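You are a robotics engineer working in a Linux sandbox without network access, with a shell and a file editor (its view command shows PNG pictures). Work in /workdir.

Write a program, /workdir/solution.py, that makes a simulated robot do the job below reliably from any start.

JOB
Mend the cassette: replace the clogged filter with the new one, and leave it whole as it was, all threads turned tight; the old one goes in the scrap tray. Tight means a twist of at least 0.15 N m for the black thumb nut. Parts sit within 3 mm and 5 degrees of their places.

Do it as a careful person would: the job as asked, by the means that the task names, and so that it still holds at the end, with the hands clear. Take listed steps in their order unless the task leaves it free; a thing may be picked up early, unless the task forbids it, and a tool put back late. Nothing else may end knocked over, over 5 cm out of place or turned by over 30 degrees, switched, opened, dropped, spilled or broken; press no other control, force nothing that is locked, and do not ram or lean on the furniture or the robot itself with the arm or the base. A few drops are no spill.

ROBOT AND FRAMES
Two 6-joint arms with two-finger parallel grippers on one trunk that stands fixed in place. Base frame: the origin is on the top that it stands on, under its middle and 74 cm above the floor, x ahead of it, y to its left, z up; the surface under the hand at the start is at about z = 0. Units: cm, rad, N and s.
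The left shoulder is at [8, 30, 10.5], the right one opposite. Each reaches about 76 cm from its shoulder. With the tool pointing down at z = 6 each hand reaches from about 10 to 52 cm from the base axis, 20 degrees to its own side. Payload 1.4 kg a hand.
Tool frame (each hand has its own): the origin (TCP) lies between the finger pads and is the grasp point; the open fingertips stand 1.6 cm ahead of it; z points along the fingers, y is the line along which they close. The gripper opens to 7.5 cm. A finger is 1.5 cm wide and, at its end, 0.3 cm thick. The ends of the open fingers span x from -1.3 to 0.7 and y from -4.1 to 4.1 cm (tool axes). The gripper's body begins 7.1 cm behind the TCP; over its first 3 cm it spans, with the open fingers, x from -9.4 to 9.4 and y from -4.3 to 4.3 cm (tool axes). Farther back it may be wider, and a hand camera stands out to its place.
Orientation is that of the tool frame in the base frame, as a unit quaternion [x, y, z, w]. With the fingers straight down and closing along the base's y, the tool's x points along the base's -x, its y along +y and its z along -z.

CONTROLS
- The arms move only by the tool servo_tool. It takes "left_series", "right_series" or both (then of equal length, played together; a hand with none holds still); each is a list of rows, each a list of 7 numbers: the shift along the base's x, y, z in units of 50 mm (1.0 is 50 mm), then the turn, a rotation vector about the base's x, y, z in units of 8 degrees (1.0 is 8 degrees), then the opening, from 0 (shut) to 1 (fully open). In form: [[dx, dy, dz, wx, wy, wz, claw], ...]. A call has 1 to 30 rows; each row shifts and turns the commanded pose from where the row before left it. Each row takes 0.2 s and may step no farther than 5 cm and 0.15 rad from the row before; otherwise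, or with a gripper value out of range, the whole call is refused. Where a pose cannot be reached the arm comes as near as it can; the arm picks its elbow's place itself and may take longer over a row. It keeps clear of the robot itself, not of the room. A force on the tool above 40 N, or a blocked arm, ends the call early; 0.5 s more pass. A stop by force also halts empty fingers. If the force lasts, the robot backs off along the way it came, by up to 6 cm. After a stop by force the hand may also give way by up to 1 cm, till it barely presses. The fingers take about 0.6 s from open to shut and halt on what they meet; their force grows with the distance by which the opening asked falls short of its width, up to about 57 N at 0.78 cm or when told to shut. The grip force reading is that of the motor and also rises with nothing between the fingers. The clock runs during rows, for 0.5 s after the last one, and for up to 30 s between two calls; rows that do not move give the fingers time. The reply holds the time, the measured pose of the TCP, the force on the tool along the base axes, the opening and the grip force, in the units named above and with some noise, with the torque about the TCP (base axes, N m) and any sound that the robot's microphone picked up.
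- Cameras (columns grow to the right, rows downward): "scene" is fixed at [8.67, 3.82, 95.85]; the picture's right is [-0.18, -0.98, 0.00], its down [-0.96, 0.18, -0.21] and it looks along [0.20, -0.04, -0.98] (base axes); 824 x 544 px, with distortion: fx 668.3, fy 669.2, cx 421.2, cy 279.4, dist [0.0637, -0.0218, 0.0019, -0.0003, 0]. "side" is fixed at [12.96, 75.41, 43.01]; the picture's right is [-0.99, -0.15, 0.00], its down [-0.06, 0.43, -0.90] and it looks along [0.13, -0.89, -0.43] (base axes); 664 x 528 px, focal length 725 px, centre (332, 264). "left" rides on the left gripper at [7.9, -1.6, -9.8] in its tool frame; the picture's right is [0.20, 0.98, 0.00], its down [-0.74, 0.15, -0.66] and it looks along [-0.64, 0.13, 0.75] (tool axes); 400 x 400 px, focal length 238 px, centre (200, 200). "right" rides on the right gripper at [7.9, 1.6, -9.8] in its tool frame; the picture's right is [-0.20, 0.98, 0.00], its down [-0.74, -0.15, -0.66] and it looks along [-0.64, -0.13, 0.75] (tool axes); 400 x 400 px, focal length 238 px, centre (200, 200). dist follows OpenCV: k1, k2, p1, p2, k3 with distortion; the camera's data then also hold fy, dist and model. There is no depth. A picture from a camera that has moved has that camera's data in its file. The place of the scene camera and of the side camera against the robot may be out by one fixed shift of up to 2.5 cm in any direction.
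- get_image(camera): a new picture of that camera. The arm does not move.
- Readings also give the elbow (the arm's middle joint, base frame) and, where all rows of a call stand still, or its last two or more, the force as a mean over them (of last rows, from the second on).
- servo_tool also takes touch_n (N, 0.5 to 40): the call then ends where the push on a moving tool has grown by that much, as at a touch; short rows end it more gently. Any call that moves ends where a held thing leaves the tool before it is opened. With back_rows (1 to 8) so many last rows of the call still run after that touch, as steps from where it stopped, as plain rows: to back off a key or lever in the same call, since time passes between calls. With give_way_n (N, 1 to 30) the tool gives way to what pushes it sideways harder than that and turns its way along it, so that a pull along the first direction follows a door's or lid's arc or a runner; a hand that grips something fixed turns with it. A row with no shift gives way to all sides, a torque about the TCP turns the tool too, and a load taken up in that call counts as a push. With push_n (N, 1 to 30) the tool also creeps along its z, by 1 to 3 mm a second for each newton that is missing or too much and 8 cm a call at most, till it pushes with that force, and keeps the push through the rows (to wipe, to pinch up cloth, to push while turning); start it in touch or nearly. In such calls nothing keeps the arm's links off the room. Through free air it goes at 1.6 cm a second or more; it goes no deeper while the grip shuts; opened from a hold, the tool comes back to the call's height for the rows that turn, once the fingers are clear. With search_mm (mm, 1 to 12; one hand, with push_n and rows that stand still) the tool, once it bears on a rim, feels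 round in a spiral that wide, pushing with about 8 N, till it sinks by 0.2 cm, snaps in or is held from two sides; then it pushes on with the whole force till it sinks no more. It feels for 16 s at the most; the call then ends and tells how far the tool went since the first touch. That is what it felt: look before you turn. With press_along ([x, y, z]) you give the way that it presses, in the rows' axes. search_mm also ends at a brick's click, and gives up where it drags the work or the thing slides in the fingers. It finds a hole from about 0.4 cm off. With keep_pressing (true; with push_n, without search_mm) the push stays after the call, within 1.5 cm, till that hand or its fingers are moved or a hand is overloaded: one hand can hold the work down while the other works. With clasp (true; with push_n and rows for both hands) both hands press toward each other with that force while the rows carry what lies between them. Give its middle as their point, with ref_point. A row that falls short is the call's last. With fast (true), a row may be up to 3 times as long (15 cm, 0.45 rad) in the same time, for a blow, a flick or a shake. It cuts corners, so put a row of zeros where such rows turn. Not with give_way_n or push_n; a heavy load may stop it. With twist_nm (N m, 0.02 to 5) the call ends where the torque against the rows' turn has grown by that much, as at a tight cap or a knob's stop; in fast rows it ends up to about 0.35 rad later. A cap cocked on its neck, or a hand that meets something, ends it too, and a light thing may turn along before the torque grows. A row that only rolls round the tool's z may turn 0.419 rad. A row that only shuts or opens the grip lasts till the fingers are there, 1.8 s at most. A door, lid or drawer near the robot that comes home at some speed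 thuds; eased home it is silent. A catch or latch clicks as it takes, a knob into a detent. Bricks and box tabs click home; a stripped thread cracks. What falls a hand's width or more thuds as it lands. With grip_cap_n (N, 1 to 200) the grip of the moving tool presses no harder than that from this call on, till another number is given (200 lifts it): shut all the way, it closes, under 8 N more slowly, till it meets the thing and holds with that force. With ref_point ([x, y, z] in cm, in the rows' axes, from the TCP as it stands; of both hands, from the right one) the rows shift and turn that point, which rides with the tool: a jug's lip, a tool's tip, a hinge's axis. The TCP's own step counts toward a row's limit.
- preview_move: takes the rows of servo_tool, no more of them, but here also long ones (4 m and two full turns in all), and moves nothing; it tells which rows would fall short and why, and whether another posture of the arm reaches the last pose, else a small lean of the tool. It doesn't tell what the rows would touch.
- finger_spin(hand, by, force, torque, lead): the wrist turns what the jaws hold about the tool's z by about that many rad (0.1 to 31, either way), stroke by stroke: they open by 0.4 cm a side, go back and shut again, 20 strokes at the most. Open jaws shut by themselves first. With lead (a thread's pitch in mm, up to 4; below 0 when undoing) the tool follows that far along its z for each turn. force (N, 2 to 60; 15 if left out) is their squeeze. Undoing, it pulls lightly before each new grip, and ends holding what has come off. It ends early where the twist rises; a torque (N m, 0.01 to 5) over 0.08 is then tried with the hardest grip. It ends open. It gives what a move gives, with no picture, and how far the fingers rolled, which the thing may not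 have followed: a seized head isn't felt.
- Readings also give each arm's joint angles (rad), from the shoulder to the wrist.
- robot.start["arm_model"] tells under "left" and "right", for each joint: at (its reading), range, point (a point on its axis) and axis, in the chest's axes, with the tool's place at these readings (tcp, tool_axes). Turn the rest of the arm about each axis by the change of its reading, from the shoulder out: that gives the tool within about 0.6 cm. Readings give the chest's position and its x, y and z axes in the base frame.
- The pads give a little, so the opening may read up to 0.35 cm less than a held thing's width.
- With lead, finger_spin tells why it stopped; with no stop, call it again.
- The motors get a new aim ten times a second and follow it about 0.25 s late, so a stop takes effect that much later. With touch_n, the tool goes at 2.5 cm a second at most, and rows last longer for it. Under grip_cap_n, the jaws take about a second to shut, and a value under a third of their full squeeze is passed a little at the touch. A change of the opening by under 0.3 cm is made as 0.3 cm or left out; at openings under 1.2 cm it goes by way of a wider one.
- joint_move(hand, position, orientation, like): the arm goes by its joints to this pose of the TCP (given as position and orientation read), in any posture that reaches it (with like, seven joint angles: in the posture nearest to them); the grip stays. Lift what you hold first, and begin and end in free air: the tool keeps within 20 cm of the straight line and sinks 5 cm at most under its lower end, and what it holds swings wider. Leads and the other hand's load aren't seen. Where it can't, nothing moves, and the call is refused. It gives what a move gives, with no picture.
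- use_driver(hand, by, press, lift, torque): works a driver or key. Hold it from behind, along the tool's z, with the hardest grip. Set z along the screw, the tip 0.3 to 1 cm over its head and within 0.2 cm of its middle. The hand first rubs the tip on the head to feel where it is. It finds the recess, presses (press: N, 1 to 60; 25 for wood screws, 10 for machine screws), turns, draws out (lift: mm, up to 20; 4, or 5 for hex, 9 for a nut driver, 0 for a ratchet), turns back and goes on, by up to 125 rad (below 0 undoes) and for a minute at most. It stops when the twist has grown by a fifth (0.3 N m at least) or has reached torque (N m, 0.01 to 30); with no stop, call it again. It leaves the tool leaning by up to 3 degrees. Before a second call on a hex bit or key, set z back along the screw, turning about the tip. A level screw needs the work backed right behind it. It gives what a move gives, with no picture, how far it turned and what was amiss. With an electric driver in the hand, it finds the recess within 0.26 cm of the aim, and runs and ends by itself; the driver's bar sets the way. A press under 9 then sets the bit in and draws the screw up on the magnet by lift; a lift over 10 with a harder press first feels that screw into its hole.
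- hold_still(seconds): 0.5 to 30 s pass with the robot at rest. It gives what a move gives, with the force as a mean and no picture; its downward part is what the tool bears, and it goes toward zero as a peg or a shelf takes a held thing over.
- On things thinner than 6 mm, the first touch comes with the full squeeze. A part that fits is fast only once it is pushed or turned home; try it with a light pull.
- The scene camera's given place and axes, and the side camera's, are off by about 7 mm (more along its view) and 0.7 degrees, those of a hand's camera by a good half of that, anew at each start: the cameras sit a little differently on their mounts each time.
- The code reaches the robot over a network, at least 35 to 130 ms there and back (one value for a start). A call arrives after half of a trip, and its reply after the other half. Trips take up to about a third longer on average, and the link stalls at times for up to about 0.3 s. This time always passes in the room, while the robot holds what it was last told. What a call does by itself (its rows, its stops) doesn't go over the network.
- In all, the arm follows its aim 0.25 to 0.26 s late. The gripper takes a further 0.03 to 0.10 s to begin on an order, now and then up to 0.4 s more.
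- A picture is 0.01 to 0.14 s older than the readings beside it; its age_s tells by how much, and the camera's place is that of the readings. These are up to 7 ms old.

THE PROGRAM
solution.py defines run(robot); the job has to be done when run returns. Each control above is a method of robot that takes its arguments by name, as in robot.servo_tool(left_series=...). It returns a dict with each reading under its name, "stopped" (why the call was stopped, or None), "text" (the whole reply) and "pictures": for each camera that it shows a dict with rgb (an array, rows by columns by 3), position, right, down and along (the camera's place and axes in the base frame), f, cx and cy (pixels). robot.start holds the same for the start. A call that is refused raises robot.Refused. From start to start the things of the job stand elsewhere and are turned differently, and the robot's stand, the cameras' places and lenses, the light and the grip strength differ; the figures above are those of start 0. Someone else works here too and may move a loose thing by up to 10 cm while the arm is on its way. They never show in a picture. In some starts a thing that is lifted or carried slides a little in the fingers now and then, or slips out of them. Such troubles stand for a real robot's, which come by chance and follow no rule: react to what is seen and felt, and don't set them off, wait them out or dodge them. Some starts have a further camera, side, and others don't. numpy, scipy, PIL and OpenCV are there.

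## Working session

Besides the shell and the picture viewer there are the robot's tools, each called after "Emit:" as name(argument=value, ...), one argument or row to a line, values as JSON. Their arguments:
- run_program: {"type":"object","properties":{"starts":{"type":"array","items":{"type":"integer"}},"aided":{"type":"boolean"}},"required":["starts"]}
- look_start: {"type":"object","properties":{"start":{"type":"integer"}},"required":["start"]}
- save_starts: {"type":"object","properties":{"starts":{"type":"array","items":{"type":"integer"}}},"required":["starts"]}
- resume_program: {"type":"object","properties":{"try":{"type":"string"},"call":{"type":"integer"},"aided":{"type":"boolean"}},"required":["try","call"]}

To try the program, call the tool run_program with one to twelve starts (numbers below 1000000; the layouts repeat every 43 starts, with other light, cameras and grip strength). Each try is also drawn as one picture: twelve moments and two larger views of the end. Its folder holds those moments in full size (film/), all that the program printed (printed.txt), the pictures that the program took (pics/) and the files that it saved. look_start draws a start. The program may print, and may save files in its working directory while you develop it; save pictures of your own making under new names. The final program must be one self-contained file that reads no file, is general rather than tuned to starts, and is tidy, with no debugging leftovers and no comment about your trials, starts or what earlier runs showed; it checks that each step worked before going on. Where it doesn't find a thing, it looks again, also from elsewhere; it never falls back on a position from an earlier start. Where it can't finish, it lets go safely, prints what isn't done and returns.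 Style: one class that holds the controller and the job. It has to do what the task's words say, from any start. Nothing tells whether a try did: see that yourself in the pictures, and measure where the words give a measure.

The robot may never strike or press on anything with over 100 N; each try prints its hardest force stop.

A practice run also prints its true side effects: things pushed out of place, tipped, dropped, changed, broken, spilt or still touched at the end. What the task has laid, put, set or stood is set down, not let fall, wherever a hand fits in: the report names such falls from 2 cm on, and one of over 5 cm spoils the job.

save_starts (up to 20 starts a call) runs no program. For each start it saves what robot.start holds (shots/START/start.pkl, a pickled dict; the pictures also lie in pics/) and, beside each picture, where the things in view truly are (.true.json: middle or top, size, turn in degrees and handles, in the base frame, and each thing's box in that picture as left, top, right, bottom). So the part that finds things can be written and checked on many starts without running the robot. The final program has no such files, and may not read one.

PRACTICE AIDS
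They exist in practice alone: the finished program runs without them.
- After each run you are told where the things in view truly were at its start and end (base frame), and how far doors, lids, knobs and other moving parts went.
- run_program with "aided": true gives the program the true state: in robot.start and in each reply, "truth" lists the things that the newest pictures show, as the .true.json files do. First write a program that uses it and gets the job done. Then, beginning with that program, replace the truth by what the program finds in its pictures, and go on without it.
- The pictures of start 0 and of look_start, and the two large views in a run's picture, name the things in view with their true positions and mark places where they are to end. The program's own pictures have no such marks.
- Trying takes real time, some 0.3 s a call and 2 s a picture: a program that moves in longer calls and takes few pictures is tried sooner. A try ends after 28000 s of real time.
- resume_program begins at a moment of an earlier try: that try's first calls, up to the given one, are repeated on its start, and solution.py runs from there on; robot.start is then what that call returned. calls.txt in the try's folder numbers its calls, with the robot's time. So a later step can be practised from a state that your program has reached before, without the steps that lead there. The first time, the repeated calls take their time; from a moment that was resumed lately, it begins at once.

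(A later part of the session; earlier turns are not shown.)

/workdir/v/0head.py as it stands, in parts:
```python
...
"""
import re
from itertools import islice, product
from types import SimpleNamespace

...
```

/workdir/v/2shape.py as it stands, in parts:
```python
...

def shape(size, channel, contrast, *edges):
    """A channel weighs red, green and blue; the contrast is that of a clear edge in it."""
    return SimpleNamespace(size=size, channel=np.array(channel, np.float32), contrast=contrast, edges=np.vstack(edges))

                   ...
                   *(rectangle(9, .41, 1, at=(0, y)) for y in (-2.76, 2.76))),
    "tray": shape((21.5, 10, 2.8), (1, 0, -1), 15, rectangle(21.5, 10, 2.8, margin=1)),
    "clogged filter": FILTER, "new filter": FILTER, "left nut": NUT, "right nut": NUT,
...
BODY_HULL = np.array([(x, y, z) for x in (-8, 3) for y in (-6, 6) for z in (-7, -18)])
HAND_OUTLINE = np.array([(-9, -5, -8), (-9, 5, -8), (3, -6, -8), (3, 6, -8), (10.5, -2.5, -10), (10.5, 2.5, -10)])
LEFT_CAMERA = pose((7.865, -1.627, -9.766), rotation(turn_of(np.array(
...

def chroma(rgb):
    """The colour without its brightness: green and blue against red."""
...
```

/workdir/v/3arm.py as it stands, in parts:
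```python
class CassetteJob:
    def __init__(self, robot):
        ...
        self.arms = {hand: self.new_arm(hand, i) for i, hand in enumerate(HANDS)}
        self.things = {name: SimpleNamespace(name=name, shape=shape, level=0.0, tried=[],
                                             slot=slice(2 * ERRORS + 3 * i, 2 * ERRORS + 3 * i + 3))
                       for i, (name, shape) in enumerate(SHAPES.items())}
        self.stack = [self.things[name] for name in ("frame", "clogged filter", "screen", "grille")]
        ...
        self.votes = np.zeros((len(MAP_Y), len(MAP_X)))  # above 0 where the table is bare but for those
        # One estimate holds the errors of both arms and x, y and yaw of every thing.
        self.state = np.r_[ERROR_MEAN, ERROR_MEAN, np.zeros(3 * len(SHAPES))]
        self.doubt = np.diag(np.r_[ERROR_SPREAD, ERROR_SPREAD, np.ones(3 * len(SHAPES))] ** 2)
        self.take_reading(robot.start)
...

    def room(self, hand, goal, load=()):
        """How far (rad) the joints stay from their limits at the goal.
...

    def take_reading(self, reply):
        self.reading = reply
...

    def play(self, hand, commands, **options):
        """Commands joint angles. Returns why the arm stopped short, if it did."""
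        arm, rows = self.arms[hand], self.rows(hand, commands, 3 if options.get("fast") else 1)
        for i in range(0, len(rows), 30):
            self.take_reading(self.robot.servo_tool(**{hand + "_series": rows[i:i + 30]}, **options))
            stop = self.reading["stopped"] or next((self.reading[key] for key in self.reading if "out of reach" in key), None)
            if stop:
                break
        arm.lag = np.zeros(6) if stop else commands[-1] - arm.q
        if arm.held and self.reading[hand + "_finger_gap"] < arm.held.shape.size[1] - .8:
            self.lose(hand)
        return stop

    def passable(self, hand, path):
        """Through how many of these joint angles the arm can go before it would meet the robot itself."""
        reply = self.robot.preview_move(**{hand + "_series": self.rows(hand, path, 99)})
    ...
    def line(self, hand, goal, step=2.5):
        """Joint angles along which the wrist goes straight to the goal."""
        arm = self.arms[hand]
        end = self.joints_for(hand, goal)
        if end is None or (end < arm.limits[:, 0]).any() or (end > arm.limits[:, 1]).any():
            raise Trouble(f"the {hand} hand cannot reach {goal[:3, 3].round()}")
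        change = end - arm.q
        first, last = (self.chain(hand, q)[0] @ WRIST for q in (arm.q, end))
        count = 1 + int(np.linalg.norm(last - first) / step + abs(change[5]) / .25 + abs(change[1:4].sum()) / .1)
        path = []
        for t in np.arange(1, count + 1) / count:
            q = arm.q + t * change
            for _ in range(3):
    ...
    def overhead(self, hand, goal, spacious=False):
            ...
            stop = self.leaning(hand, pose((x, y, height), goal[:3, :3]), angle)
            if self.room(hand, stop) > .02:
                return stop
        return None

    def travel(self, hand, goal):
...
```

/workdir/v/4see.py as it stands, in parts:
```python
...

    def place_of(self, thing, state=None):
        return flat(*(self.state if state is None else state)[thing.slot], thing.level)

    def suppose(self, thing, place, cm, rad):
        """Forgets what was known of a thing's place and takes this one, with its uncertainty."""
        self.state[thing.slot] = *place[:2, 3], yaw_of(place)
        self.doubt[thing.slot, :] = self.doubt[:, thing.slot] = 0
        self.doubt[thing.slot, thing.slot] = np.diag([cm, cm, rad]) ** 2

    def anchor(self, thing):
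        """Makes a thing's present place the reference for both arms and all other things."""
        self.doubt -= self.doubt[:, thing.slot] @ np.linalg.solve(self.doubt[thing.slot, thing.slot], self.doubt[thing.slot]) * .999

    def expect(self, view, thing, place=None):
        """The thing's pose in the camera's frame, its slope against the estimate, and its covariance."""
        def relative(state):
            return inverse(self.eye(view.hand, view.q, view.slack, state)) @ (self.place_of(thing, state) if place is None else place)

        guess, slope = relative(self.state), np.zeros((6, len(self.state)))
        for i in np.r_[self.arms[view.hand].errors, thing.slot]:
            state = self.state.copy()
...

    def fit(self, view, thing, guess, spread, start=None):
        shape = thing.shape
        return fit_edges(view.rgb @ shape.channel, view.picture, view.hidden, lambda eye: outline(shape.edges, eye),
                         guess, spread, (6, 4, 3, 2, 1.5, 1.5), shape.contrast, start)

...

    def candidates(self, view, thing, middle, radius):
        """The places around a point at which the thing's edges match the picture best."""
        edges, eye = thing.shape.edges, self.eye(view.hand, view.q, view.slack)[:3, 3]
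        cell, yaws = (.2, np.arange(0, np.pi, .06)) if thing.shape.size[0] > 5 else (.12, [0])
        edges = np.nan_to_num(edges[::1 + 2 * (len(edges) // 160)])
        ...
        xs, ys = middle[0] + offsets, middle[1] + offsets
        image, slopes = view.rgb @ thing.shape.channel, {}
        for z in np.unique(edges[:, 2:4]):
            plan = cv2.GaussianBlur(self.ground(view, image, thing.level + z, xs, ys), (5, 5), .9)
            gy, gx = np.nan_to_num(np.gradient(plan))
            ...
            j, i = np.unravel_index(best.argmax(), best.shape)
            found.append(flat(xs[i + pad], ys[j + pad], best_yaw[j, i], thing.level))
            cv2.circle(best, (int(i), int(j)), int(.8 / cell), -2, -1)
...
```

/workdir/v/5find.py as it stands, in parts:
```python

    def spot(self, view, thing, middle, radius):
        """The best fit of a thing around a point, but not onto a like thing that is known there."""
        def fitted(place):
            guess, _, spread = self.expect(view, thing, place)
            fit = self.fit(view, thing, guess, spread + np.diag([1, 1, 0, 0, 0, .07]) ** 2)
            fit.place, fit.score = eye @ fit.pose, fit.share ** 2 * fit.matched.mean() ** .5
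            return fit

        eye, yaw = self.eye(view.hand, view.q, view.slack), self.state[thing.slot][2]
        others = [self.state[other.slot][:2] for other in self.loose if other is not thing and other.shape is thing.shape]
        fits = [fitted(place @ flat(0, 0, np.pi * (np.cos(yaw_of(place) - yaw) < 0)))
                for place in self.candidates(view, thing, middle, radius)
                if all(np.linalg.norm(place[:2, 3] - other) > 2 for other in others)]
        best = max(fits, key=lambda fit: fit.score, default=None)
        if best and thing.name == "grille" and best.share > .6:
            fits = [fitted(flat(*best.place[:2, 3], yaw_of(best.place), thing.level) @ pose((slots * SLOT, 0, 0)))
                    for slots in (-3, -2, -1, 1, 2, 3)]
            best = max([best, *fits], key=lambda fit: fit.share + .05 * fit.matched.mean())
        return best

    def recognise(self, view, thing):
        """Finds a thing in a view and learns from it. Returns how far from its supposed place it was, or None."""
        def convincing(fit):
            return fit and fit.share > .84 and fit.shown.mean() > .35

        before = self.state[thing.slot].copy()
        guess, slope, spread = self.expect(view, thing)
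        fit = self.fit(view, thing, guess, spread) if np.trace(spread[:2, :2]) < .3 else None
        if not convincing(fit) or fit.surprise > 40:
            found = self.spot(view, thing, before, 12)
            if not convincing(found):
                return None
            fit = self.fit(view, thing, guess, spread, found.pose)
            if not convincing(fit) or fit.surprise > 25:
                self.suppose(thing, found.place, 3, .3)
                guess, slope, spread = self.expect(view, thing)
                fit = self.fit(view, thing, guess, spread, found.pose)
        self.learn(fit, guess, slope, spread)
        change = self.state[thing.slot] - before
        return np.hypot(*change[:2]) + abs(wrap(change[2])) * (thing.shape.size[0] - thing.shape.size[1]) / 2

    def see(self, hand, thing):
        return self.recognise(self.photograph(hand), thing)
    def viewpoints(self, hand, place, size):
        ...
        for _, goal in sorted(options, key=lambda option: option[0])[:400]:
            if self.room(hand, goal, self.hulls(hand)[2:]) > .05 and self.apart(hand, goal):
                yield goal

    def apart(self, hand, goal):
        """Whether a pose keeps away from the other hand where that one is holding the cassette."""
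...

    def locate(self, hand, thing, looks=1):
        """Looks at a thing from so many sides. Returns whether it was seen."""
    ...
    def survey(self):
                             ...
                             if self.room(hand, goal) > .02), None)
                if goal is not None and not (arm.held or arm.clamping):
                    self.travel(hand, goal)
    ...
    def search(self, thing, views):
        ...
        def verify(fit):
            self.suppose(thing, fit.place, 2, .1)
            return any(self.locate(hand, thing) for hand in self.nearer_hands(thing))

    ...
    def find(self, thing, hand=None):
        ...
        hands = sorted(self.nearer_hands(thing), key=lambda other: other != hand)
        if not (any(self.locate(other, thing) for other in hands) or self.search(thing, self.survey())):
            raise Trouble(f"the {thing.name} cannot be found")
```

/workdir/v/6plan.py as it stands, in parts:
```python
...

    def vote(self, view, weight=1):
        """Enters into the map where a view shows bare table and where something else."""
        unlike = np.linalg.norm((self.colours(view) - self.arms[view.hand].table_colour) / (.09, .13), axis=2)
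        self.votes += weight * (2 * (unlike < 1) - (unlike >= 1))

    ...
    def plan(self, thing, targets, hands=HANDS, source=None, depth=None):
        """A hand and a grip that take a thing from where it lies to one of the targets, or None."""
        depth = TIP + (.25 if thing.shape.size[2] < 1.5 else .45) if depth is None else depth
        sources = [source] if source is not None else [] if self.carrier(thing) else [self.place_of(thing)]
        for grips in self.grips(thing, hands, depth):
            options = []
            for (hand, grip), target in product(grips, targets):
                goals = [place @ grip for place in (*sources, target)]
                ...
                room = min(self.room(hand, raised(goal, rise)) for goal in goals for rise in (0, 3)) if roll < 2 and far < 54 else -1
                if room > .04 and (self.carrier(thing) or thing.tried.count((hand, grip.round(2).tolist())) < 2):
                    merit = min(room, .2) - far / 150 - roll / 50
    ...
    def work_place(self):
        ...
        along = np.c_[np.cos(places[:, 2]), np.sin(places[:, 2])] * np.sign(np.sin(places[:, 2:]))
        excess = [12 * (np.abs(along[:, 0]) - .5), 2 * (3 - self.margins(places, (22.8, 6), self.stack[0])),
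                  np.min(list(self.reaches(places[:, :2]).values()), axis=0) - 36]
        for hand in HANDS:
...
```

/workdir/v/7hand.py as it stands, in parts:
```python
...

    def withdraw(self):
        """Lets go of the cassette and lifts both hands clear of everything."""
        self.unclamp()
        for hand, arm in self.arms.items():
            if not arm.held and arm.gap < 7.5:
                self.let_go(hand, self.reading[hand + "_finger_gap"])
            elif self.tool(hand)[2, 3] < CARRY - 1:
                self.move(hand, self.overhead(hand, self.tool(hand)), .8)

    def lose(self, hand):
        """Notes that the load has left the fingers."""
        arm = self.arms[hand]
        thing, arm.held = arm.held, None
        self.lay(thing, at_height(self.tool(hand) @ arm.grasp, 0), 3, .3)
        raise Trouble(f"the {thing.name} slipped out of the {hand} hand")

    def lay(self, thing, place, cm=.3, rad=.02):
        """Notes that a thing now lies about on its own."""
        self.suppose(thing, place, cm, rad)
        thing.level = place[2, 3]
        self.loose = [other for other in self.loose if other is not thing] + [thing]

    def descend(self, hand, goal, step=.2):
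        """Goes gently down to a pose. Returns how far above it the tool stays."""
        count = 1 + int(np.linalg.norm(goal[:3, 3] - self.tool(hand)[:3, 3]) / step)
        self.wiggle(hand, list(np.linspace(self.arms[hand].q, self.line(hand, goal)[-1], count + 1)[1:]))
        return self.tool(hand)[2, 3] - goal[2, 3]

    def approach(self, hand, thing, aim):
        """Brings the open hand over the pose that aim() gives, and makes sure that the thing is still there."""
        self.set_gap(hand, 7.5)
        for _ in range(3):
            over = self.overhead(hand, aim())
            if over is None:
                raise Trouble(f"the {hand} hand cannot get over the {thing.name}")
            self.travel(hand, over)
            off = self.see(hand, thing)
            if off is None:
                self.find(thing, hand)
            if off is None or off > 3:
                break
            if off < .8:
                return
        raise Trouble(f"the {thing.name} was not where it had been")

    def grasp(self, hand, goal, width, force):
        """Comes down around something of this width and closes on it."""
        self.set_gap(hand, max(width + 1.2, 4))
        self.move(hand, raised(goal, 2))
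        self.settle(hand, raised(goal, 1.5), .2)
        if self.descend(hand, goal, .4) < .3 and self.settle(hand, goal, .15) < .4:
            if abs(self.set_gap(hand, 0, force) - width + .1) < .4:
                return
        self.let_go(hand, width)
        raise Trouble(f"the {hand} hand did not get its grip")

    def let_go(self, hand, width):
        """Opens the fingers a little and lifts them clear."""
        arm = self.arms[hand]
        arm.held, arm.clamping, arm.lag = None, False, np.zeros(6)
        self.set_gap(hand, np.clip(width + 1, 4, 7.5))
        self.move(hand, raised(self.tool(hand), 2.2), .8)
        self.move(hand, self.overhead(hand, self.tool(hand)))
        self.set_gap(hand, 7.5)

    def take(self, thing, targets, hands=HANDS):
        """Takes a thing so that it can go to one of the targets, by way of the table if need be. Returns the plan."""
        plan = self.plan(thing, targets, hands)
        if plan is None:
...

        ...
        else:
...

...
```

```bash
cd /workdir/v && cp -r /workdir/v /workdir/v_bak029 && cat > e30.py <<'E'
from ed import *
# ---- shapes
sub('2shape.py','''HAND_OUTLINE = np''','''HAND_BALLS = np.array([(-4.4, 0, -10, 5.5), (2, 0, -10, 4.3), (8.6, 0, -10.5, 3.3), (-4.4, 0, -16.6, 4.5)])  # x, y, z, radius
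HAND_OUTLINE = np''')
# ---- state
sub('3arm.py','''level=0.0, tried=[],
                                             slot=slice(2 * ERRORS + 3 * i, 2 * ERRORS + 3 * i + 3))
                       for i, (name, shape) in enumerate(SHAPES.items())}''','''level=0.0, fallen=False, tried=[],
                                             slot=slice(at, at + 3), tilt=slice(at + 3, at + 6))
                       for at, (name, shape) in zip(count(2 * ERRORS, 6), SHAPES.items())}''')
sub('0head.py','import islice, product','import count, islice, product')
sub('3arm.py','''        # One estimate holds the errors of both arms and x, y and yaw of every thing.
        self.state = np.r_[ERROR_MEAN, ERROR_MEAN, np.zeros(3 * len(SHAPES))]
        self.doubt = np.diag(np.r_[ERROR_SPREAD, ERROR_SPREAD, np.ones(3 * len(SHAPES))] ** 2)''',
'''        # One estimate holds the errors of both arms and, of every thing, x, y and yaw (its slot) and
        # the height, roll and pitch by which it is off its level if it has fallen (its tilt).
        self.state = np.r_[ERROR_MEAN, ERROR_MEAN, np.zeros(6 * len(SHAPES))]
        self.doubt = np.diag(np.r_[ERROR_SPREAD, ERROR_SPREAD, np.zeros(6 * len(SHAPES))] ** 2)''')
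cut('3arm.py','    def room(self','    def take_reading','''    def joint_room(self, hand, goal):
        """How far (rad) the joints stay from their limits at the goal; below 0 it is out of reach."""
        q, limits = self.joints_for(hand, goal), self.arms[hand].limits
        return -1.0 if q is None else min((q - limits[:, 0]).min(), (limits[:, 1] - q).min())

    def balls(self, hand, tool):
        """Rows of x, y, z and radius that enclose a hand, its camera and the motor in front of its wrist."""
        wrist = (tool @ WRIST)[:3]
        outward = (wrist - self.arms[hand].points[0]) * (1, 1, 0)
        return np.vstack([np.c_[apply(tool, HAND_BALLS[:, :3]), HAND_BALLS[:, 3]],
                          [*wrist + 7.5 * outward / np.linalg.norm(outward), 3]])

    def room(self, hand, goal, load=()):
        """The joints' room at the goal; below 0 also if hand or load come too near the robot or past the table's side."""
        arm, other = self.arms[hand], OTHER[hand]
        wrist = (goal @ WRIST)[:2]
        outward = wrist - arm.points[0, :2]
        points = np.vstack([apply(goal, np.vstack([HAND_OUTLINE, *load]))[:, :2], wrist + 13 * outward / np.linalg.norm(outward)])
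        if (points[:, 1] * SIDE[hand]).max() > arm.bound or np.linalg.norm(points, axis=1).min() < 8.5:
            return -1.0
        if (np.linalg.norm(points - arm.points[0, :2], axis=1).min() < 8.6 - .6 * goal[2, 3]
                or self.reaches(goal[:2, 3])[hand] < 15 - .25 * goal[2, 3]):
            return -1.0
        if self.arms[other].clamping:
            own, others = self.balls(hand, goal)[:, None], self.balls(other, self.tool(other))
            if (np.linalg.norm((own - others)[..., :3], axis=2) - (own + others)[..., 3]).min() < .7:
                return -1.0
        return self.joint_room(hand, goal)

''')
cut('3arm.py','    def play(self','    def passable','''    def play(self, hand, commands, **options):
        """Commands joint angles. Returns why the arm was stopped, if it was."""
        arm, rows = self.arms[hand], self.rows(hand, commands, 3 if options.get("fast") else 1)
        for i in range(0, len(rows), 30):
            self.take_reading(self.robot.servo_tool(**{hand + "_series": rows[i:i + 30]}, **options))
            cut_short = self.reading["stopped"] or any("out of reach" in key for key in self.reading)
            if cut_short:
                break
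        arm.lag = np.zeros(6) if cut_short else commands[-1] - arm.q
        for side, other in self.arms.items():
            if other.held and self.reading[side + "_finger_gap"] < other.held.shape.size[1] - .8:
                self.lose(side)
        return self.reading["stopped"]

''')
sub('3arm.py','''        """Joint angles along which the wrist goes straight to the goal."""
        arm = self.arms[hand]
        end = self.joints_for(hand, goal)
        if end is None or (end < arm.limits[:, 0]).any() or (end > arm.limits[:, 1]).any():
            raise Trouble(f"the {hand} hand cannot reach {goal[:3, 3].round()}")
        change = end - arm.q
''','''        """Joint angles along which the wrist goes straight to the goal and slows down there."""
        arm = self.arms[hand]
        if goal is None or self.joint_room(hand, goal) < -.02:
            raise Trouble(f"a place is out of the {hand} hand's reach")
        end = self.joints_for(hand, goal)
        change = end - arm.q
''')
sub('3arm.py','''        count = 1 + int(np.linalg.norm(last - first) / step + abs(change[5]) / .25 + abs(change[1:4].sum()) / .1)
        path = []
        for t in np.arange(1, count + 1) / count:
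''','''        steps = 1 + int(np.linalg.norm(last - first) / step + abs(change[5]) / .25 + abs(change[1:4].sum()) / .1)
        path, shares = [], np.cumsum([4] * (steps - 1) + [3, 2, 1])
        for t in shares / shares[-1]:
''')
sub('3arm.py','''            if self.room(hand, stop) > .02:
                return stop
        return None
''','''            if self.joint_room(hand, stop) > .06:
                return stop
        return None

    def rise(self, hand, straight):
        """Lifts the tool to carrying height, the first so many cm slowly and straight up if it can."""
        top = raised(self.tool(hand), straight)
        if self.joint_room(hand, top) > .02:
            self.move(hand, top, .6)
            self.move(hand, self.overhead(hand, top))
        else:
            self.move(hand, self.overhead(hand, top), .6)
''')
# ---- seeing
cut('4see.py','    def place_of','    def anchor','''    def place_of(self, thing, state=None):
        state = self.state if state is None else state
        height, roll, pitch = state[thing.tilt]
        return flat(*state[thing.slot], thing.level + height) @ pose(turn=(roll, pitch, 0))

    def freedom(self, thing):
        """The uncertainty of a thing's height, roll and pitch before it is seen."""
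        long = thing.shape.size[0] > 5
        return thing.fallen * np.array([1.5, .12 * long, .12 * long])

    def suppose(self, thing, place, cm, rad):
        """Forgets what was known of a thing's place and takes this one, with its uncertainty."""
        entries, level = np.r_[thing.slot, thing.tilt], flat(*place[:2, 3], yaw_of(place), thing.level)
        self.state[thing.slot] = *place[:2, 3], yaw_of(place)
        self.state[thing.tilt] = difference(inverse(level) @ place, np.eye(4))[2:5] * (self.freedom(thing) > 0)
        self.doubt[entries, :] = self.doubt[:, entries] = 0
        self.doubt[entries, entries] = np.r_[cm, cm, rad, self.freedom(thing)] ** 2

''')
sub('4see.py','np.r_[self.arms[view.hand].errors, thing.slot]','np.r_[self.arms[view.hand].errors, thing.slot, thing.tilt]')
sub('4see.py','''    def fit(self, view, thing, guess, spread, start=None):
        shape = thing.shape
        return fit_edges(view.rgb @ shape.channel, view.picture, view.hidden, lambda eye: outline(shape.edges, eye),
                         guess, spread, (6, 4, 3, 2, 1.5, 1.5), shape.contrast, start)''','''    def fit(self, view, thing, guess, spread, start=None, wide=()):
        shape = thing.shape
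        return fit_edges(shade(view.rgb, shape), view.picture, view.hidden, lambda eye: outline(shape.edges, eye),
                         guess, spread, (*wide, 6, 4, 3, 2, 1.5, 1.5), shape.contrast, start)''')
sub('4see.py','''    def candidates(self, view, thing, middle, radius):
        """The places around a point at which''','''    def candidates(self, view, thing, middle, radius, level):
        """The places on a level, around a point, at which''')
sub('4see.py','view.rgb @ thing.shape.channel, {}','shade(view.rgb, thing.shape), {}')
sub('4see.py','self.ground(view, image, thing.level + z, xs, ys)','self.ground(view, image, level + z, xs, ys)')
sub('4see.py','best_yaw[j, i], thing.level))','best_yaw[j, i], level))')
sub('2shape.py','''def chroma(rgb):''','''def shade(rgb, shape):
    """The picture in a shape's own colour channel."""
    return np.maximum(rgb @ shape.channel, shape.floor)


def chroma(rgb):''')
sub('2shape.py','''def shape(size, channel, contrast, *edges):
    """A channel weighs red, green and blue; the contrast is that of a clear edge in it."""
    return SimpleNamespace(size=size, channel=np.array(channel, np.float32), contrast=contrast, edges=np.vstack(edges))''',
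'''def shape(size, channel, contrast, *edges, floor=-255):
    """A channel weighs red, green and blue; the contrast is that of a clear edge in it; all below the floor is alike."""
    return SimpleNamespace(size=size, channel=np.array(channel, np.float32), contrast=contrast, edges=np.vstack(edges), floor=floor)''')
sub('2shape.py','''(1, 0, -1), 15, rectangle(21.5, 10, 2.8, margin=1)),''','''(1, -1.5, 0), 15, rectangle(21.5, 10, 2.8, margin=1), floor=0),''')
cut('5find.py','    def spot(self','    def see(self','''    def spot(self, view, thing, middle, radius):
        """The best fit of a thing around a point, but not onto a like thing that is known there."""
        def fitted(place):
            guess, _, spread = self.expect(view, thing, place)
            fit = self.fit(view, thing, guess, spread + np.diag([1, 1, *self.freedom(thing), .07]) ** 2, wide=(12, 8) * thing.fallen)
            fit.place, fit.score = eye @ fit.pose, fit.share ** 2 * fit.matched.mean() ** .5
            return fit

        eye, yaw = self.eye(view.hand, view.q, view.slack), self.state[thing.slot][2]
        others = [self.state[other.slot][:2] for other in self.loose if other is not thing and other.shape is thing.shape]
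        levels = (0, 1.5, 3, 4.5) if thing.fallen else (thing.level,)
        pitches = (0, -.15, .15) if self.freedom(thing)[2] else (0,)
        fits = [fitted(place @ flat(0, 0, np.pi * (np.cos(yaw_of(place) - yaw) < 0)) @ pose(turn=(0, pitch, 0)))
                for level in levels for place in self.candidates(view, thing, middle, radius, level) for pitch in pitches
                if all(np.linalg.norm(place[:2, 3] - other) > 2 for other in others)]
        best = max(fits, key=lambda fit: fit.score, default=None)
        if best and thing.name == "grille" and best.share > .6:
            place = best.place if thing.fallen else flat(*best.place[:2, 3], yaw_of(best.place), thing.level)
            fits = [fitted(place @ pose((slots * SLOT, 0, 0))) for slots in (-3, -2, -1, 1, 2, 3)]
            best = max([best, *fits], key=lambda fit: fit.share + .05 * fit.matched.mean())
        return best

    def recognise(self, view, thing):
        """Finds a thing in a view and learns from it. Returns how far from its supposed place it was, or None."""
        def convincing(fit, surprise, shown=.2):
            return fit and fit.share > .84 and fit.shown.mean() > shown and fit.surprise < surprise

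        before = self.place_of(thing)
        guess, slope, spread = self.expect(view, thing)
        fit = self.fit(view, thing, guess, spread) if np.trace(spread[:2, :2]) < .3 else None
        if not convincing(fit, 30):
            found = self.spot(view, thing, before[:2, 3], 12)
            if not convincing(found, 40, .3):
                return None
            fit = self.fit(view, thing, guess, spread, found.pose)
            if not convincing(fit, 25):
                self.suppose(thing, found.place, 3, .3)
                guess, slope, spread = self.expect(view, thing)
                fit = self.fit(view, thing, guess, spread, found.pose)
        self.learn(fit, guess, slope, spread)
        change = difference(self.place_of(thing), before)
        return np.linalg.norm(change[:3]) + np.linalg.norm(change[3:]) * (thing.shape.size[0] - thing.shape.size[1]) / 2

''')
sub('5find.py',' > .05 and self.apart(hand, goal):',' > .05:')
cut('5find.py','    def apart','    def locate','')
sub('5find.py','if goal is not None and not (arm.held or arm.clamping):','if goal is not None and not arm.held:')
sub('5find.py','return any(self.locate(hand, thing) for hand in self.nearer_hands(thing))','return any(self.locate(hand, thing, 1 + thing.fallen) for hand in self.nearer_hands(thing))')
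sub('5find.py','any(self.locate(other, thing) for other in hands)','any(self.locate(other, thing, 1 + thing.fallen) for other in hands)')
# ---- planning
sub('6plan.py','''    def vote(self, view, weight=1):''','''    def vote(self, view, weight=1, tolerance=1):''')
sub('6plan.py','(2 * (unlike < 1) - (unlike >= 1))','(2 * (unlike < 1) - (unlike >= tolerance))')
sub('6plan.py','''        depth = TIP + (.25 if thing.shape.size[2] < 1.5 else .45) if depth is None else depth
        sources = [source] if source is not None else [] if self.carrier(thing) else [self.place_of(thing)]
''','''        sources = [source] if source is not None else [] if self.carrier(thing) else [self.place_of(thing)]
        if depth is None:
            depth = TIP + (.45 if thing.shape is FILTER else .25 * any(place[2, 3] > .3 for place in sources))
''')
sub('6plan.py','if room > .04 and','if room > .07 and')
sub('6plan.py','''        excess = [12 * (np.abs(along[:, 0]) - .5), 2 * (3 - self.margins(places, (22.8, 6), self.stack[0])),
                  np.min(list(self.reaches(places[:, :2]).values()), axis=0) - 36]''','''        near, far = np.sort(list(self.reaches(places[:, :2]).values()), axis=0)
        excess = [12 * (np.abs(along[:, 0]) - .4), 2 * (3 - self.margins(places, (22.8, 6), self.stack[0])),
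                  near - 36, .3 * (far - 39), .5 * (24 - places[:, 0])]''')
# ---- handling
cut('7hand.py','    def withdraw','    def lay(','''    def withdraw(self):
        """Lets go of the cassette and lifts both hands clear of everything, as far as they can."""
        for hand, arm in self.arms.items():
            with suppress(Trouble, self.robot.Refused):
                if not arm.held and arm.gap < 7.5:
                    self.let_go(hand, self.reading[hand + "_finger_gap"])
                elif self.tool(hand)[2, 3] < CARRY - 1:
                    self.rise(hand, 2)

    def lose(self, hand):
        """Notes that the load has left the fingers."""
        arm = self.arms[hand]
        thing, arm.held = arm.held, None
        place, thing.fallen = self.tool(hand) @ arm.grasp, True
        self.lay(thing, flat(*place[:2, 3], yaw_of(place)), 3, .3)
        raise Trouble(f"the {thing.name} slipped out of the {hand} hand")

''')
sub('0head.py','import re\n','import re\nfrom contextlib import suppress\n')
sub('7hand.py','''        self.suppose(thing, place, cm, rad)
        thing.level = place[2, 3]
''','''        thing.level = place[2, 3]
        self.suppose(thing, place, cm, rad)
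''')
sub('7hand.py','''        count = 1 + int(np.linalg.norm(goal[:3, 3] - self.tool(hand)[:3, 3]) / step)
        self.wiggle(hand, list(np.linspace(self.arms[hand].q, self.line(hand, goal)[-1], count + 1)[1:]))''','''        steps = 1 + int(np.linalg.norm(goal[:3, 3] - self.tool(hand)[:3, 3]) / step)
        self.wiggle(hand, list(np.linspace(self.arms[hand].q, self.line(hand, goal)[-1], steps + 1)[1:]))''')
cut('7hand.py','    def approach','    def take(','''    def approach(self, hand, thing, aim):
        """Brings the open hand over the pose that aim() gives, and makes sure that the thing is still there."""
        self.set_gap(hand, 7.5)
        sure = self.arms[OTHER[hand]].clamping
        for _ in range(4):
            before = self.state[thing.slot].copy()
            self.travel(hand, self.overhead(hand, aim()))
            off = self.see(hand, thing)
            if sure if off is None else off < .8:
                return
            if off is None:
                self.find(thing, hand)
                sure = True
            if distance(self.state[thing.slot] * (1, 1, thing.shape is not NUT), before * (1, 1, thing.shape is not NUT)) > 3:
                break
        raise Trouble(f"the {thing.name} was not where it had been")

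    def grasp(self, hand, goal, width, force):
        """Comes down around something of this width and closes on it. Fingertips meant for the table feel for it."""
        stop = raised(goal, .3) if goal[2, 3] < TIP + .2 else goal
        self.set_gap(hand, max(width + 1.2, 4))
        self.move(hand, raised(goal, 2))
        self.settle(hand, raised(goal, 1.5), .2)
        if self.descend(hand, stop, .4) < .3 and self.settle(hand, stop, .15) < .4:
            if stop is not goal:
                self.descend(hand, at_height(goal, TIP - .25))
            if abs(self.set_gap(hand, 0, force) - width + .1) < .4:
                return
        self.let_go(hand, width)
        raise Trouble(f"the {hand} hand did not get its grip")

    def let_go(self, hand, width):
        """Opens the fingers a little and lifts them clear."""
        arm = self.arms[hand]
        if arm.clamping:
            self.suppose(self.stack[-1], self.cassette(), .3, .02)
        arm.held, arm.clamping, arm.lag = None, False, np.zeros(6)
        self.set_gap(hand, np.clip(width + 1, 4, 7.5))
        self.rise(hand, 2.2)
        self.set_gap(hand, 7.5)

''')
sub('7hand.py','''        plan = self.plan(thing, targets, hands)
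        if plan is None:
            self.park''','''        plan = self.plan(thing, targets, hands)
        if plan is None:
            self.park''')
sub('7hand.py','''        rise = STUD_TOP + .6 - thing.level if thing is self.stack[-1] else 2
''','''        straight = STUD_TOP + .6 - place[2, 3] if place[2, 3] > 2 else 2.2
''')
sub('7hand.py','''        arm.held, arm.grasp = thing, inverse(grip)
        top = raised(place @ grip, rise)
        self.move(hand, top if self.room(hand, top) > 0 else self.overhead(hand, top), .5)
        self.move(hand, self.overhead(hand, top))
        if not self.photograph(hand).load_seen:
            print(f"The {thing.name} is felt in the fingers but not seen well.")
''','''        arm.held, arm.grasp, thing.fallen = thing, inverse(grip), False
        self.rise(hand, max(straight, 1.5))
        self.photograph(hand)
''')
sub('7hand.py','''            self.find(grille, hand)
            place = raised''','''            self.locate(hand, grille)
            place = raised''')
sub('7hand.py','self.vote(self.photograph(hand), 8)','self.vote(self.photograph(hand), 8, 1.8)')
sub('7hand.py','((.05, .2), (.2, .35)):','((.05, .2), (.2, .35), (.35, .55)):')
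sub('7hand.py','for height in (entry - .5, -.1) if entry > 1 else (0,):','for height in (entry - .5, -.1):')
cut('7hand.py','    def discard','    def shift_cassette','''    def in_tray(self, thing):
        """Whether a thing is seen to lie inside the tray."""
        tray = self.things["tray"]
        self.find(tray)
        if not thing.fallen:
            return False
        self.find(thing)
        points = apply(inverse(self.place_of(tray)) @ self.place_of(thing), corners(thing.shape.size)[::2])
        return (np.abs(points) < (10.75, 5, 2)).all()

    def discard(self, thing):
        tray = self.things["tray"]

        def targets():
            return [self.place_of(tray) @ flat(0, 0, turn, .4) for turn in (0, np.pi)]

        if self.carrier(thing) or not self.in_tray(thing):
            self.locate(self.take(thing, targets()).hand, tray)
            plan = self.take(thing, targets())
            self.set_down(plan.hand, plan.target)
            thing.fallen = True
            self.suppose(thing, self.place_of(thing), .5, .03)
            if not self.in_tray(thing):
                raise Trouble(f"the {thing.name} does not lie in the tray")

''')
# ---- nuts
cut('8nuts.py','    def clamp','    def turn_to','''    def across(self, hand, turn=0.0):
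        """A roll at which the hand faces across the cassette, turned outward by so much, or the nearest that has room."""
        x, y = self.stud("left") - self.stud("right")
        best = wrap(np.arctan2(-x, y) + turn * SIDE[hand] - yaw_of(-self.at_stud(hand, 0)))
        for roll in sorted(np.arange(-1.8, 1.85, .1), key=lambda roll: abs(roll - best)):
            if all(self.room(hand, self.at_stud(hand, roll, z)) > .08 for z in (NUT_GRIP, CARRY)):
                return roll
        raise Trouble(f"the {hand} hand cannot reach the cassette")

    def clamp(self, hand):
        """Holds the cassette still by the nut or the bare stud on a hand's side."""
        arm = self.arms[hand]
        if not arm.clamping:
            roll = self.across(hand, .5)
            self.approach(hand, self.stack[-1], lambda: self.at_stud(hand, roll))
            self.grasp(hand, self.at_stud(hand, roll), self.width_at_stud(hand), 10)
            arm.clamping, arm.lag = True, np.zeros(6)
            self.suppose(self.stack[-1], self.cassette(), .2, .015)

    def unclamp(self):
        for hand, arm in self.arms.items():
            if arm.clamping:
                self.let_go(hand, self.width_at_stud(hand))

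    def grip_nut(self, hand, force):
        """Takes hold of the nut on a hand's side while the other hand holds the cassette. Returns the range of a stroke."""
        self.clamp(OTHER[hand])
        roll = self.across(hand)
        self.approach(hand, self.stack[-1], lambda: self.at_stud(hand, roll))
        self.grasp(hand, self.at_stud(hand, roll, self.nut_grip(hand)), 2.6, force)
        return self.stroke_range(hand)

''')
cut('8nuts.py','    def unscrew','    def take_off_nut','''    def unscrew(self, hand):
        """Takes off the nut on a hand's side, and ends holding it."""
        arm, nut = self.arms[hand], self.things[hand + " nut"]
        low, high = self.grip_nut(hand, 200 if self.undone[hand] < 1 else 30)
        for _ in range(60):
            self.turn_to(hand, high, fast=True)
            if self.undone[hand] > THREAD + 3:
                break
            self.grip_anew(hand, max(low, high - THREAD - 4 + self.undone[hand]), 30)
        self.set_gap(hand, 4.2)
        self.turn_to(hand, self.across(hand), fast=True)
        seat = self.at_stud(hand, self.roll_at_stud(hand), self.nut_grip(hand))
        self.settle(hand, seat, .1)
        self.set_gap(hand, 0, GRIP)
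        arm.held, arm.grasp, self.undone[hand] = nut, inverse(down(0, 0, NUT_GRIP - SEATS["nut"], 0)), None
        self.move(hand, raised(seat, 1.5), .4)
        if self.came_along(hand, self.tool(hand)[2, 3] - seat[2, 3]):
            arm.held, self.undone[hand] = None, THREAD - 10
            self.descend(hand, seat)
            self.let_go(hand, 2.6)
            raise Trouble(f"the {nut.name} has not come off")

    def came_along(self, hand, height):
        """Whether the cassette's end has come up with the hand."""
        grille, view = self.stack[-1], self.photograph(hand)
        place, end = self.place_of(grille), np.sign(apply(inverse(self.cassette()), self.tool(hand)[:3, 3])[0])
        matches = []
        for lift in (0, height):
            guess, _, spread = self.expect(view, grille, raised(place, lift / 2) @ pose(turn=(0, -end * lift / 2 / STUD, 0)))
            fit = self.fit(view, grille, guess, spread + np.diag([.2, .2, .1, .01, .005, .01]) ** 2)
            matches.append(fit.share - .003 * fit.surprise)
        return matches[1] > max(matches[0], .6)

''')
sub('8nuts.py','turn = yaw_of(self.at_stud(hand, 0)) - yaw_of(inverse(arm.grasp))','roll = self.across(hand)\n        turn = yaw_of(self.at_stud(hand, roll)) - yaw_of(inverse(arm.grasp))')
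sub('8nuts.py','self.turn_to(hand, -1.5, twist_nm=.2)','self.turn_to(hand, max(roll - 1.5, -1.9), twist_nm=.2)')
E
python3 e30.py && cat 8nuts.py | sed -n 1,40p >/dev/null; ./mk.sh x11.py; cat t15.py; cat ov.py
```

```text
from t12 import *
import lay
def setup(s):
    x=job(s);T=truth(s);x.votes[:]=0
    x.votes[np.ix_((MAP_Y>(-43 if s!=23 else -75)),(MAP_X<44))]=1
    if s==23: x.arms['right'].bound=72;T['scrap tray']=dict(centre=[34.5,-57.5,1],yaw=60,size=[10,21.5,2.8])
    X,Y=np.meshgrid(MAP_X,MAP_Y);x.votes[np.hypot(X,Y)<6.5]=0
    for y in(30,-30): x.votes[(abs(X-6)<4)&(abs(Y-y)<10)]=0
    for n,t in T.items():
        if n=='nuts' or n in('carbon pad','dust screen','grille','clogged filter','cassette frame','new filter','scrap tray'): continue
        x.votes[x.footprints([apply(flat(*t['centre'][:2],np.radians(t['yaw'])),corners(t['size']))])>0]=0
    for n,tn in(('grille','grille'),('new filter','new filter'),('tray','scrap tray')):
        if tn not in T: print('missing',s,tn);continue
        t=T[tn];x.suppose(x.things[n],flat(*t['centre'][:2],np.radians(t['yaw']+(90 if n=='tray' else 0))),.1,.01)
        if n!='grille': x.loose.append(x.things[n])
    return x
def draw(x,im,box,col,th=-1):
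    P=cv2.convexHull(np.rint(np.c_[box[:,0]/CELL,(box[:,1]+85)/CELL]).astype('i'))
    cv2.fillConvexPoly(im,P,col) if th<0 else cv2.polylines(im,[P],True,col,th)
if __name__=='__main__':
  ims=[]
  for s in (range(43) if len(sys.argv)<2 else map(int,sys.argv[1:])):
    t0=time.time();x=setup(s);th=x.things;g=th['grille'];im=np.dstack([(x.votes>0)*90]*3).astype('u1');o=[]
    for b,c in zip(x.boxes(),[(0,255,0),(0,120,255)][:len(x.loose)]+[(150,150,150)]): draw(x,im,b,c)
    try:
        h0=x.state[g.slot].copy();w=x.work_place();d=np.linalg.norm(w[:2]-h0[:2])
        def gr(r): return 'NONE' if r is None else '%s x%.1f l%.2f'%(r[0][0],r[1][0,3],np.arccos(-r[1][2,2]))
        o.append('move %.0f %.0fdeg to %s'%(d,np.degrees(w[2]-h0[2]),(w*[1,1,57.3]).round())+(' '+gr(x.grip_for(g,[x.place_of(g),flat(*w,3.5)],depth=.3)) if d else ''))
        x.state[g.slot]=w;draw(x,im,x.boxes()[-1],(255,255,255))
        for h in HANDS:
            n=th[h+' nut'];n.level=4.3;x.suppose(n,flat(*x.stud(h),0),.1,.1);p=x.parking_place(n,[h]);n.level=0;x.suppose(n,p,.1,.1);x.loose.append(n);draw(x,im,x.boxes()[-2],(0,0,255))
        for n in('grille','screen'):
            t=th[n];x.state[x.stack[-2].slot]=w;p=x.parking_place(t);o.append('%s %.1f %s'%(n[0],x.margins([[*p[:2,3],yaw_of(p)]],t.shape.size)[0],gr(x.grip_for(t,[x.place_of(t),p]))));x.stack.pop();t.level=0;x.suppose(t,p,.1,.1);x.loose.append(t);draw(x,im,x.boxes()[-2],(255,200,0))
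        t=th['clogged filter'];o.append('old '+gr(x.grip_for(t,[x.place_of(t),raised(x.place_of(th['tray']),.4)]) or x.grip_for(t,[x.place_of(t),raised(x.place_of(th['tray']),.4)@flat(0,0,np.pi)])))
        t=th['new filter'];o.append('new '+gr(x.grip_for(t,[x.place_of(t),flat(*w,1.1)]) or x.grip_for(t,[x.place_of(t),flat(*w,1.1)@flat(0,0,np.pi)])))
    except Trouble as e: o.append(str(e))
    print(s,'%.0fs'%(time.time()-t0),' | '.join(o));ims.append(im.transpose(1,0,2)[::-1,::-1][15:,70:300 if s==23 else 270].copy())
  mont(ims,'m0.png',7,1,list(range(43)))
from t12 import *
def overlay(x,v,n,T=None,spread=None,crop=None,k=2):
    w=V2(v);g=x.things[n];x.state=v['state'].copy();g.level=v['levels'][n]
    if T is None: T=inverse(v['eye'])@x.place_of(g)
    f=x.fit(w,g,T,np.diag([.15,.15,.05,.005,.005,.01])**2 if spread is None else spread)
    im=cv2.resize(w.rgb[...,::-1],None,fx=k,fy=k,interpolation=cv2.INTER_CUBIC)
    pts=project(w.picture,apply(f.pose,outline(g.shape.edges,inverse(f.pose)[:3,3])[0]))*k+(k-1)/2
    for p,sh,m in zip(pts,f.shown,f.matched): cv2.circle(im,tuple(np.rint(p).astype(int)),2 if sh else 1,(255,200,0) if not sh else (0,255,0) if m else (0,0,255),-1)
    print(n,'shown %.2f share %.2f'%(f.shown.mean(),f.share),f.change*[1,1,1,57,57,57])
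    return im[:290*k] if crop is None else im[crop[1]*k:crop[3]*k,crop[0]*k:crop[2]*k]
def inhand(x,v,n,**k):
    x.arms[v['hand']].held=None;x.reading=dict(x.reading);x.reading[v['hand']+'_finger_gap']=v['gap']
    v=dict(v,hidden=x.blind_spots(v['hand'],False)>0)
    return overlay(x,v,n,inverse(v['eye'])@v['tool']@v['grasp'],**k)
```

```bash
cd /workdir/v && cat > e31.py <<'E'
from ed import *
sub('7hand.py',"if distance(self.state[thing.slot] * (1, 1, thing.shape is not NUT), before * (1, 1, thing.shape is not NUT)) > 3:","if distance(self.state[thing.slot], before) > 3:")
sub('4see.py',"else (.12, [0])","else (.12, self.state[thing.slot][2:])")
E
python3 e31.py; cat t12.py | head -30; cat > t23.py <<'E'
# tray / filter channels on stored survey views
from t12 import *
from multiprocessing import Pool
def one(d):
    s=int(d.split('start')[1]);x=job(s%43);V=pickle.load(open(d+'/views.pkl','rb'));T=truth(s%43);out=[]
    for i,v in enumerate(V[:30]):
        if v['held']: continue
        x.state[:2*ERRORS]=v['state'][:2*ERRORS];x.doubt[:54,:54]=np.diag(np.r_[ERROR_SPREAD,ERROR_SPREAD]**2)*.01
        w=V2(v);eye=x.eye(w.hand,w.q,w.slack);r=[]
        for n,tn,chs in(('tray','scrap tray',[((1,0,-1),-255),((1,-1.5,0),0),((1,-1.65,0),0)]),('new filter','new filter',[((1,0,0),-255),((0,1,0),-255)])):
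            t=v['truth'].get(tn) or T.get(tn)
            if t is None: continue
            th=x.things[n];q=[]
            for ch,fl in chs:
                th.shape.channel=np.array(ch,np.float32);th.shape.floor=fl
                f=x.spot(w,th,eye[:2,3]+17*eye[:2,2],19)
                q.append((np.linalg.norm(f.place[:2,3]-t['centre'][:2])<3.5,f.share,f.score,f.shown.mean()))
            out.append((s,i,n,q))
    return out
if __name__=='__main__':
    R=sum(Pool(8).map(one,sorted(glob.glob('/workdir/runs/029_start*'))),[]);pickle.dump(R,open('t23.pkl','wb'))
    for n in('tray','new filter'):
        Q=np.array([r[3] for r in R if r[2]==n],float)
        for k in range(Q.shape[1]):
            ok,sh,sc,sn=Q[:,k].T;good=(sh>.84)&(sn>.3)
            print(n,k,'true',int((good&(ok>0)).sum()),'false',int((good&(ok==0)).sum()),'strong true',int(((sh>.93)&(sc>.65)&(ok>0)).sum()),'strong false',int(((sh>.93)&(sc>.65)&(ok==0)).sum()),'near but weak',int((~good&(ok>0)).sum()))
E
nproc; time python3 t23.py
```

```text
from lib import *
from lay import truth
def V2(v): return SimpleNamespace(hand=v['hand'],picture=v['picture'],rgb=v['picture']['rgb'],hidden=v['hidden'],q=v['q'],slack=v['slack'])
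def tp(s,n):
    t=truth(s)[{'tray':'scrap tray'}.get(n,n)];return flat(*t['centre'][:2],np.radians(t['yaw']+(90 if 'tray' in n else 0)))
if __name__=='__main__':
  for s in map(int,sys.argv[2:]):
    x=job(s);V=views(f'{sys.argv[1]}_start{s}');x.things['grille'].level=3.5
    for n in('grille','new filter','tray'):
        g=x.things[n];T=tp(s,n);out=[];t0=time.time()
        for i,v in enumerate(V):
            if v.get('tag')!='survey': continue
            w=V2(v);eye=x.eye(w.hand,w.q,w.slack);mid=eye[:2,3]+eye[:2,2]*17
            best=None
            for c in x.candidates(w,g,mid,18,np.arange(0,np.pi,.07),.25,3):
                x.suppose(g,c,1,.07);guess,slope,spread=x.expect(w,g)
                f=x.fit(w,g,guess,spread,(6,4,3,2,1.5,1.5))
                if best is None or f.matched.sum()>best[0].matched.sum(): best=f,c
            f,c=best;P=eye@f.pose
            out.append((f.matched.mean(),i,f.share,f.surprise,np.linalg.norm(c[:2,3]-T[:2,3]),np.degrees(wrap(yaw_of(c)-yaw_of(T),np.pi))))
        print(s,n,'%.1fs'%(time.time()-t0),' | '.join('m%.2f v%d s%.2f u%.0f d%.1f a%.0f'%o for o in sorted(out)[::-1][:5]))
2
tray 0 true 62 false 20 strong true 50 strong false 1 near but weak 17
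tray 1 true 64 false 2 strong true 41 strong false 0 near but weak 34
tray 2 true 66 false 1 strong true 37 strong false 0 near but weak 33
new filter 0 true 85 false 1 strong true 82 strong false 0 near but weak 3
new filter 1 true 88 false 3 strong true 84 strong false 1 near but weak 2
real	3m17.530s
user	6m11.678s
sys	0m0.911s
```

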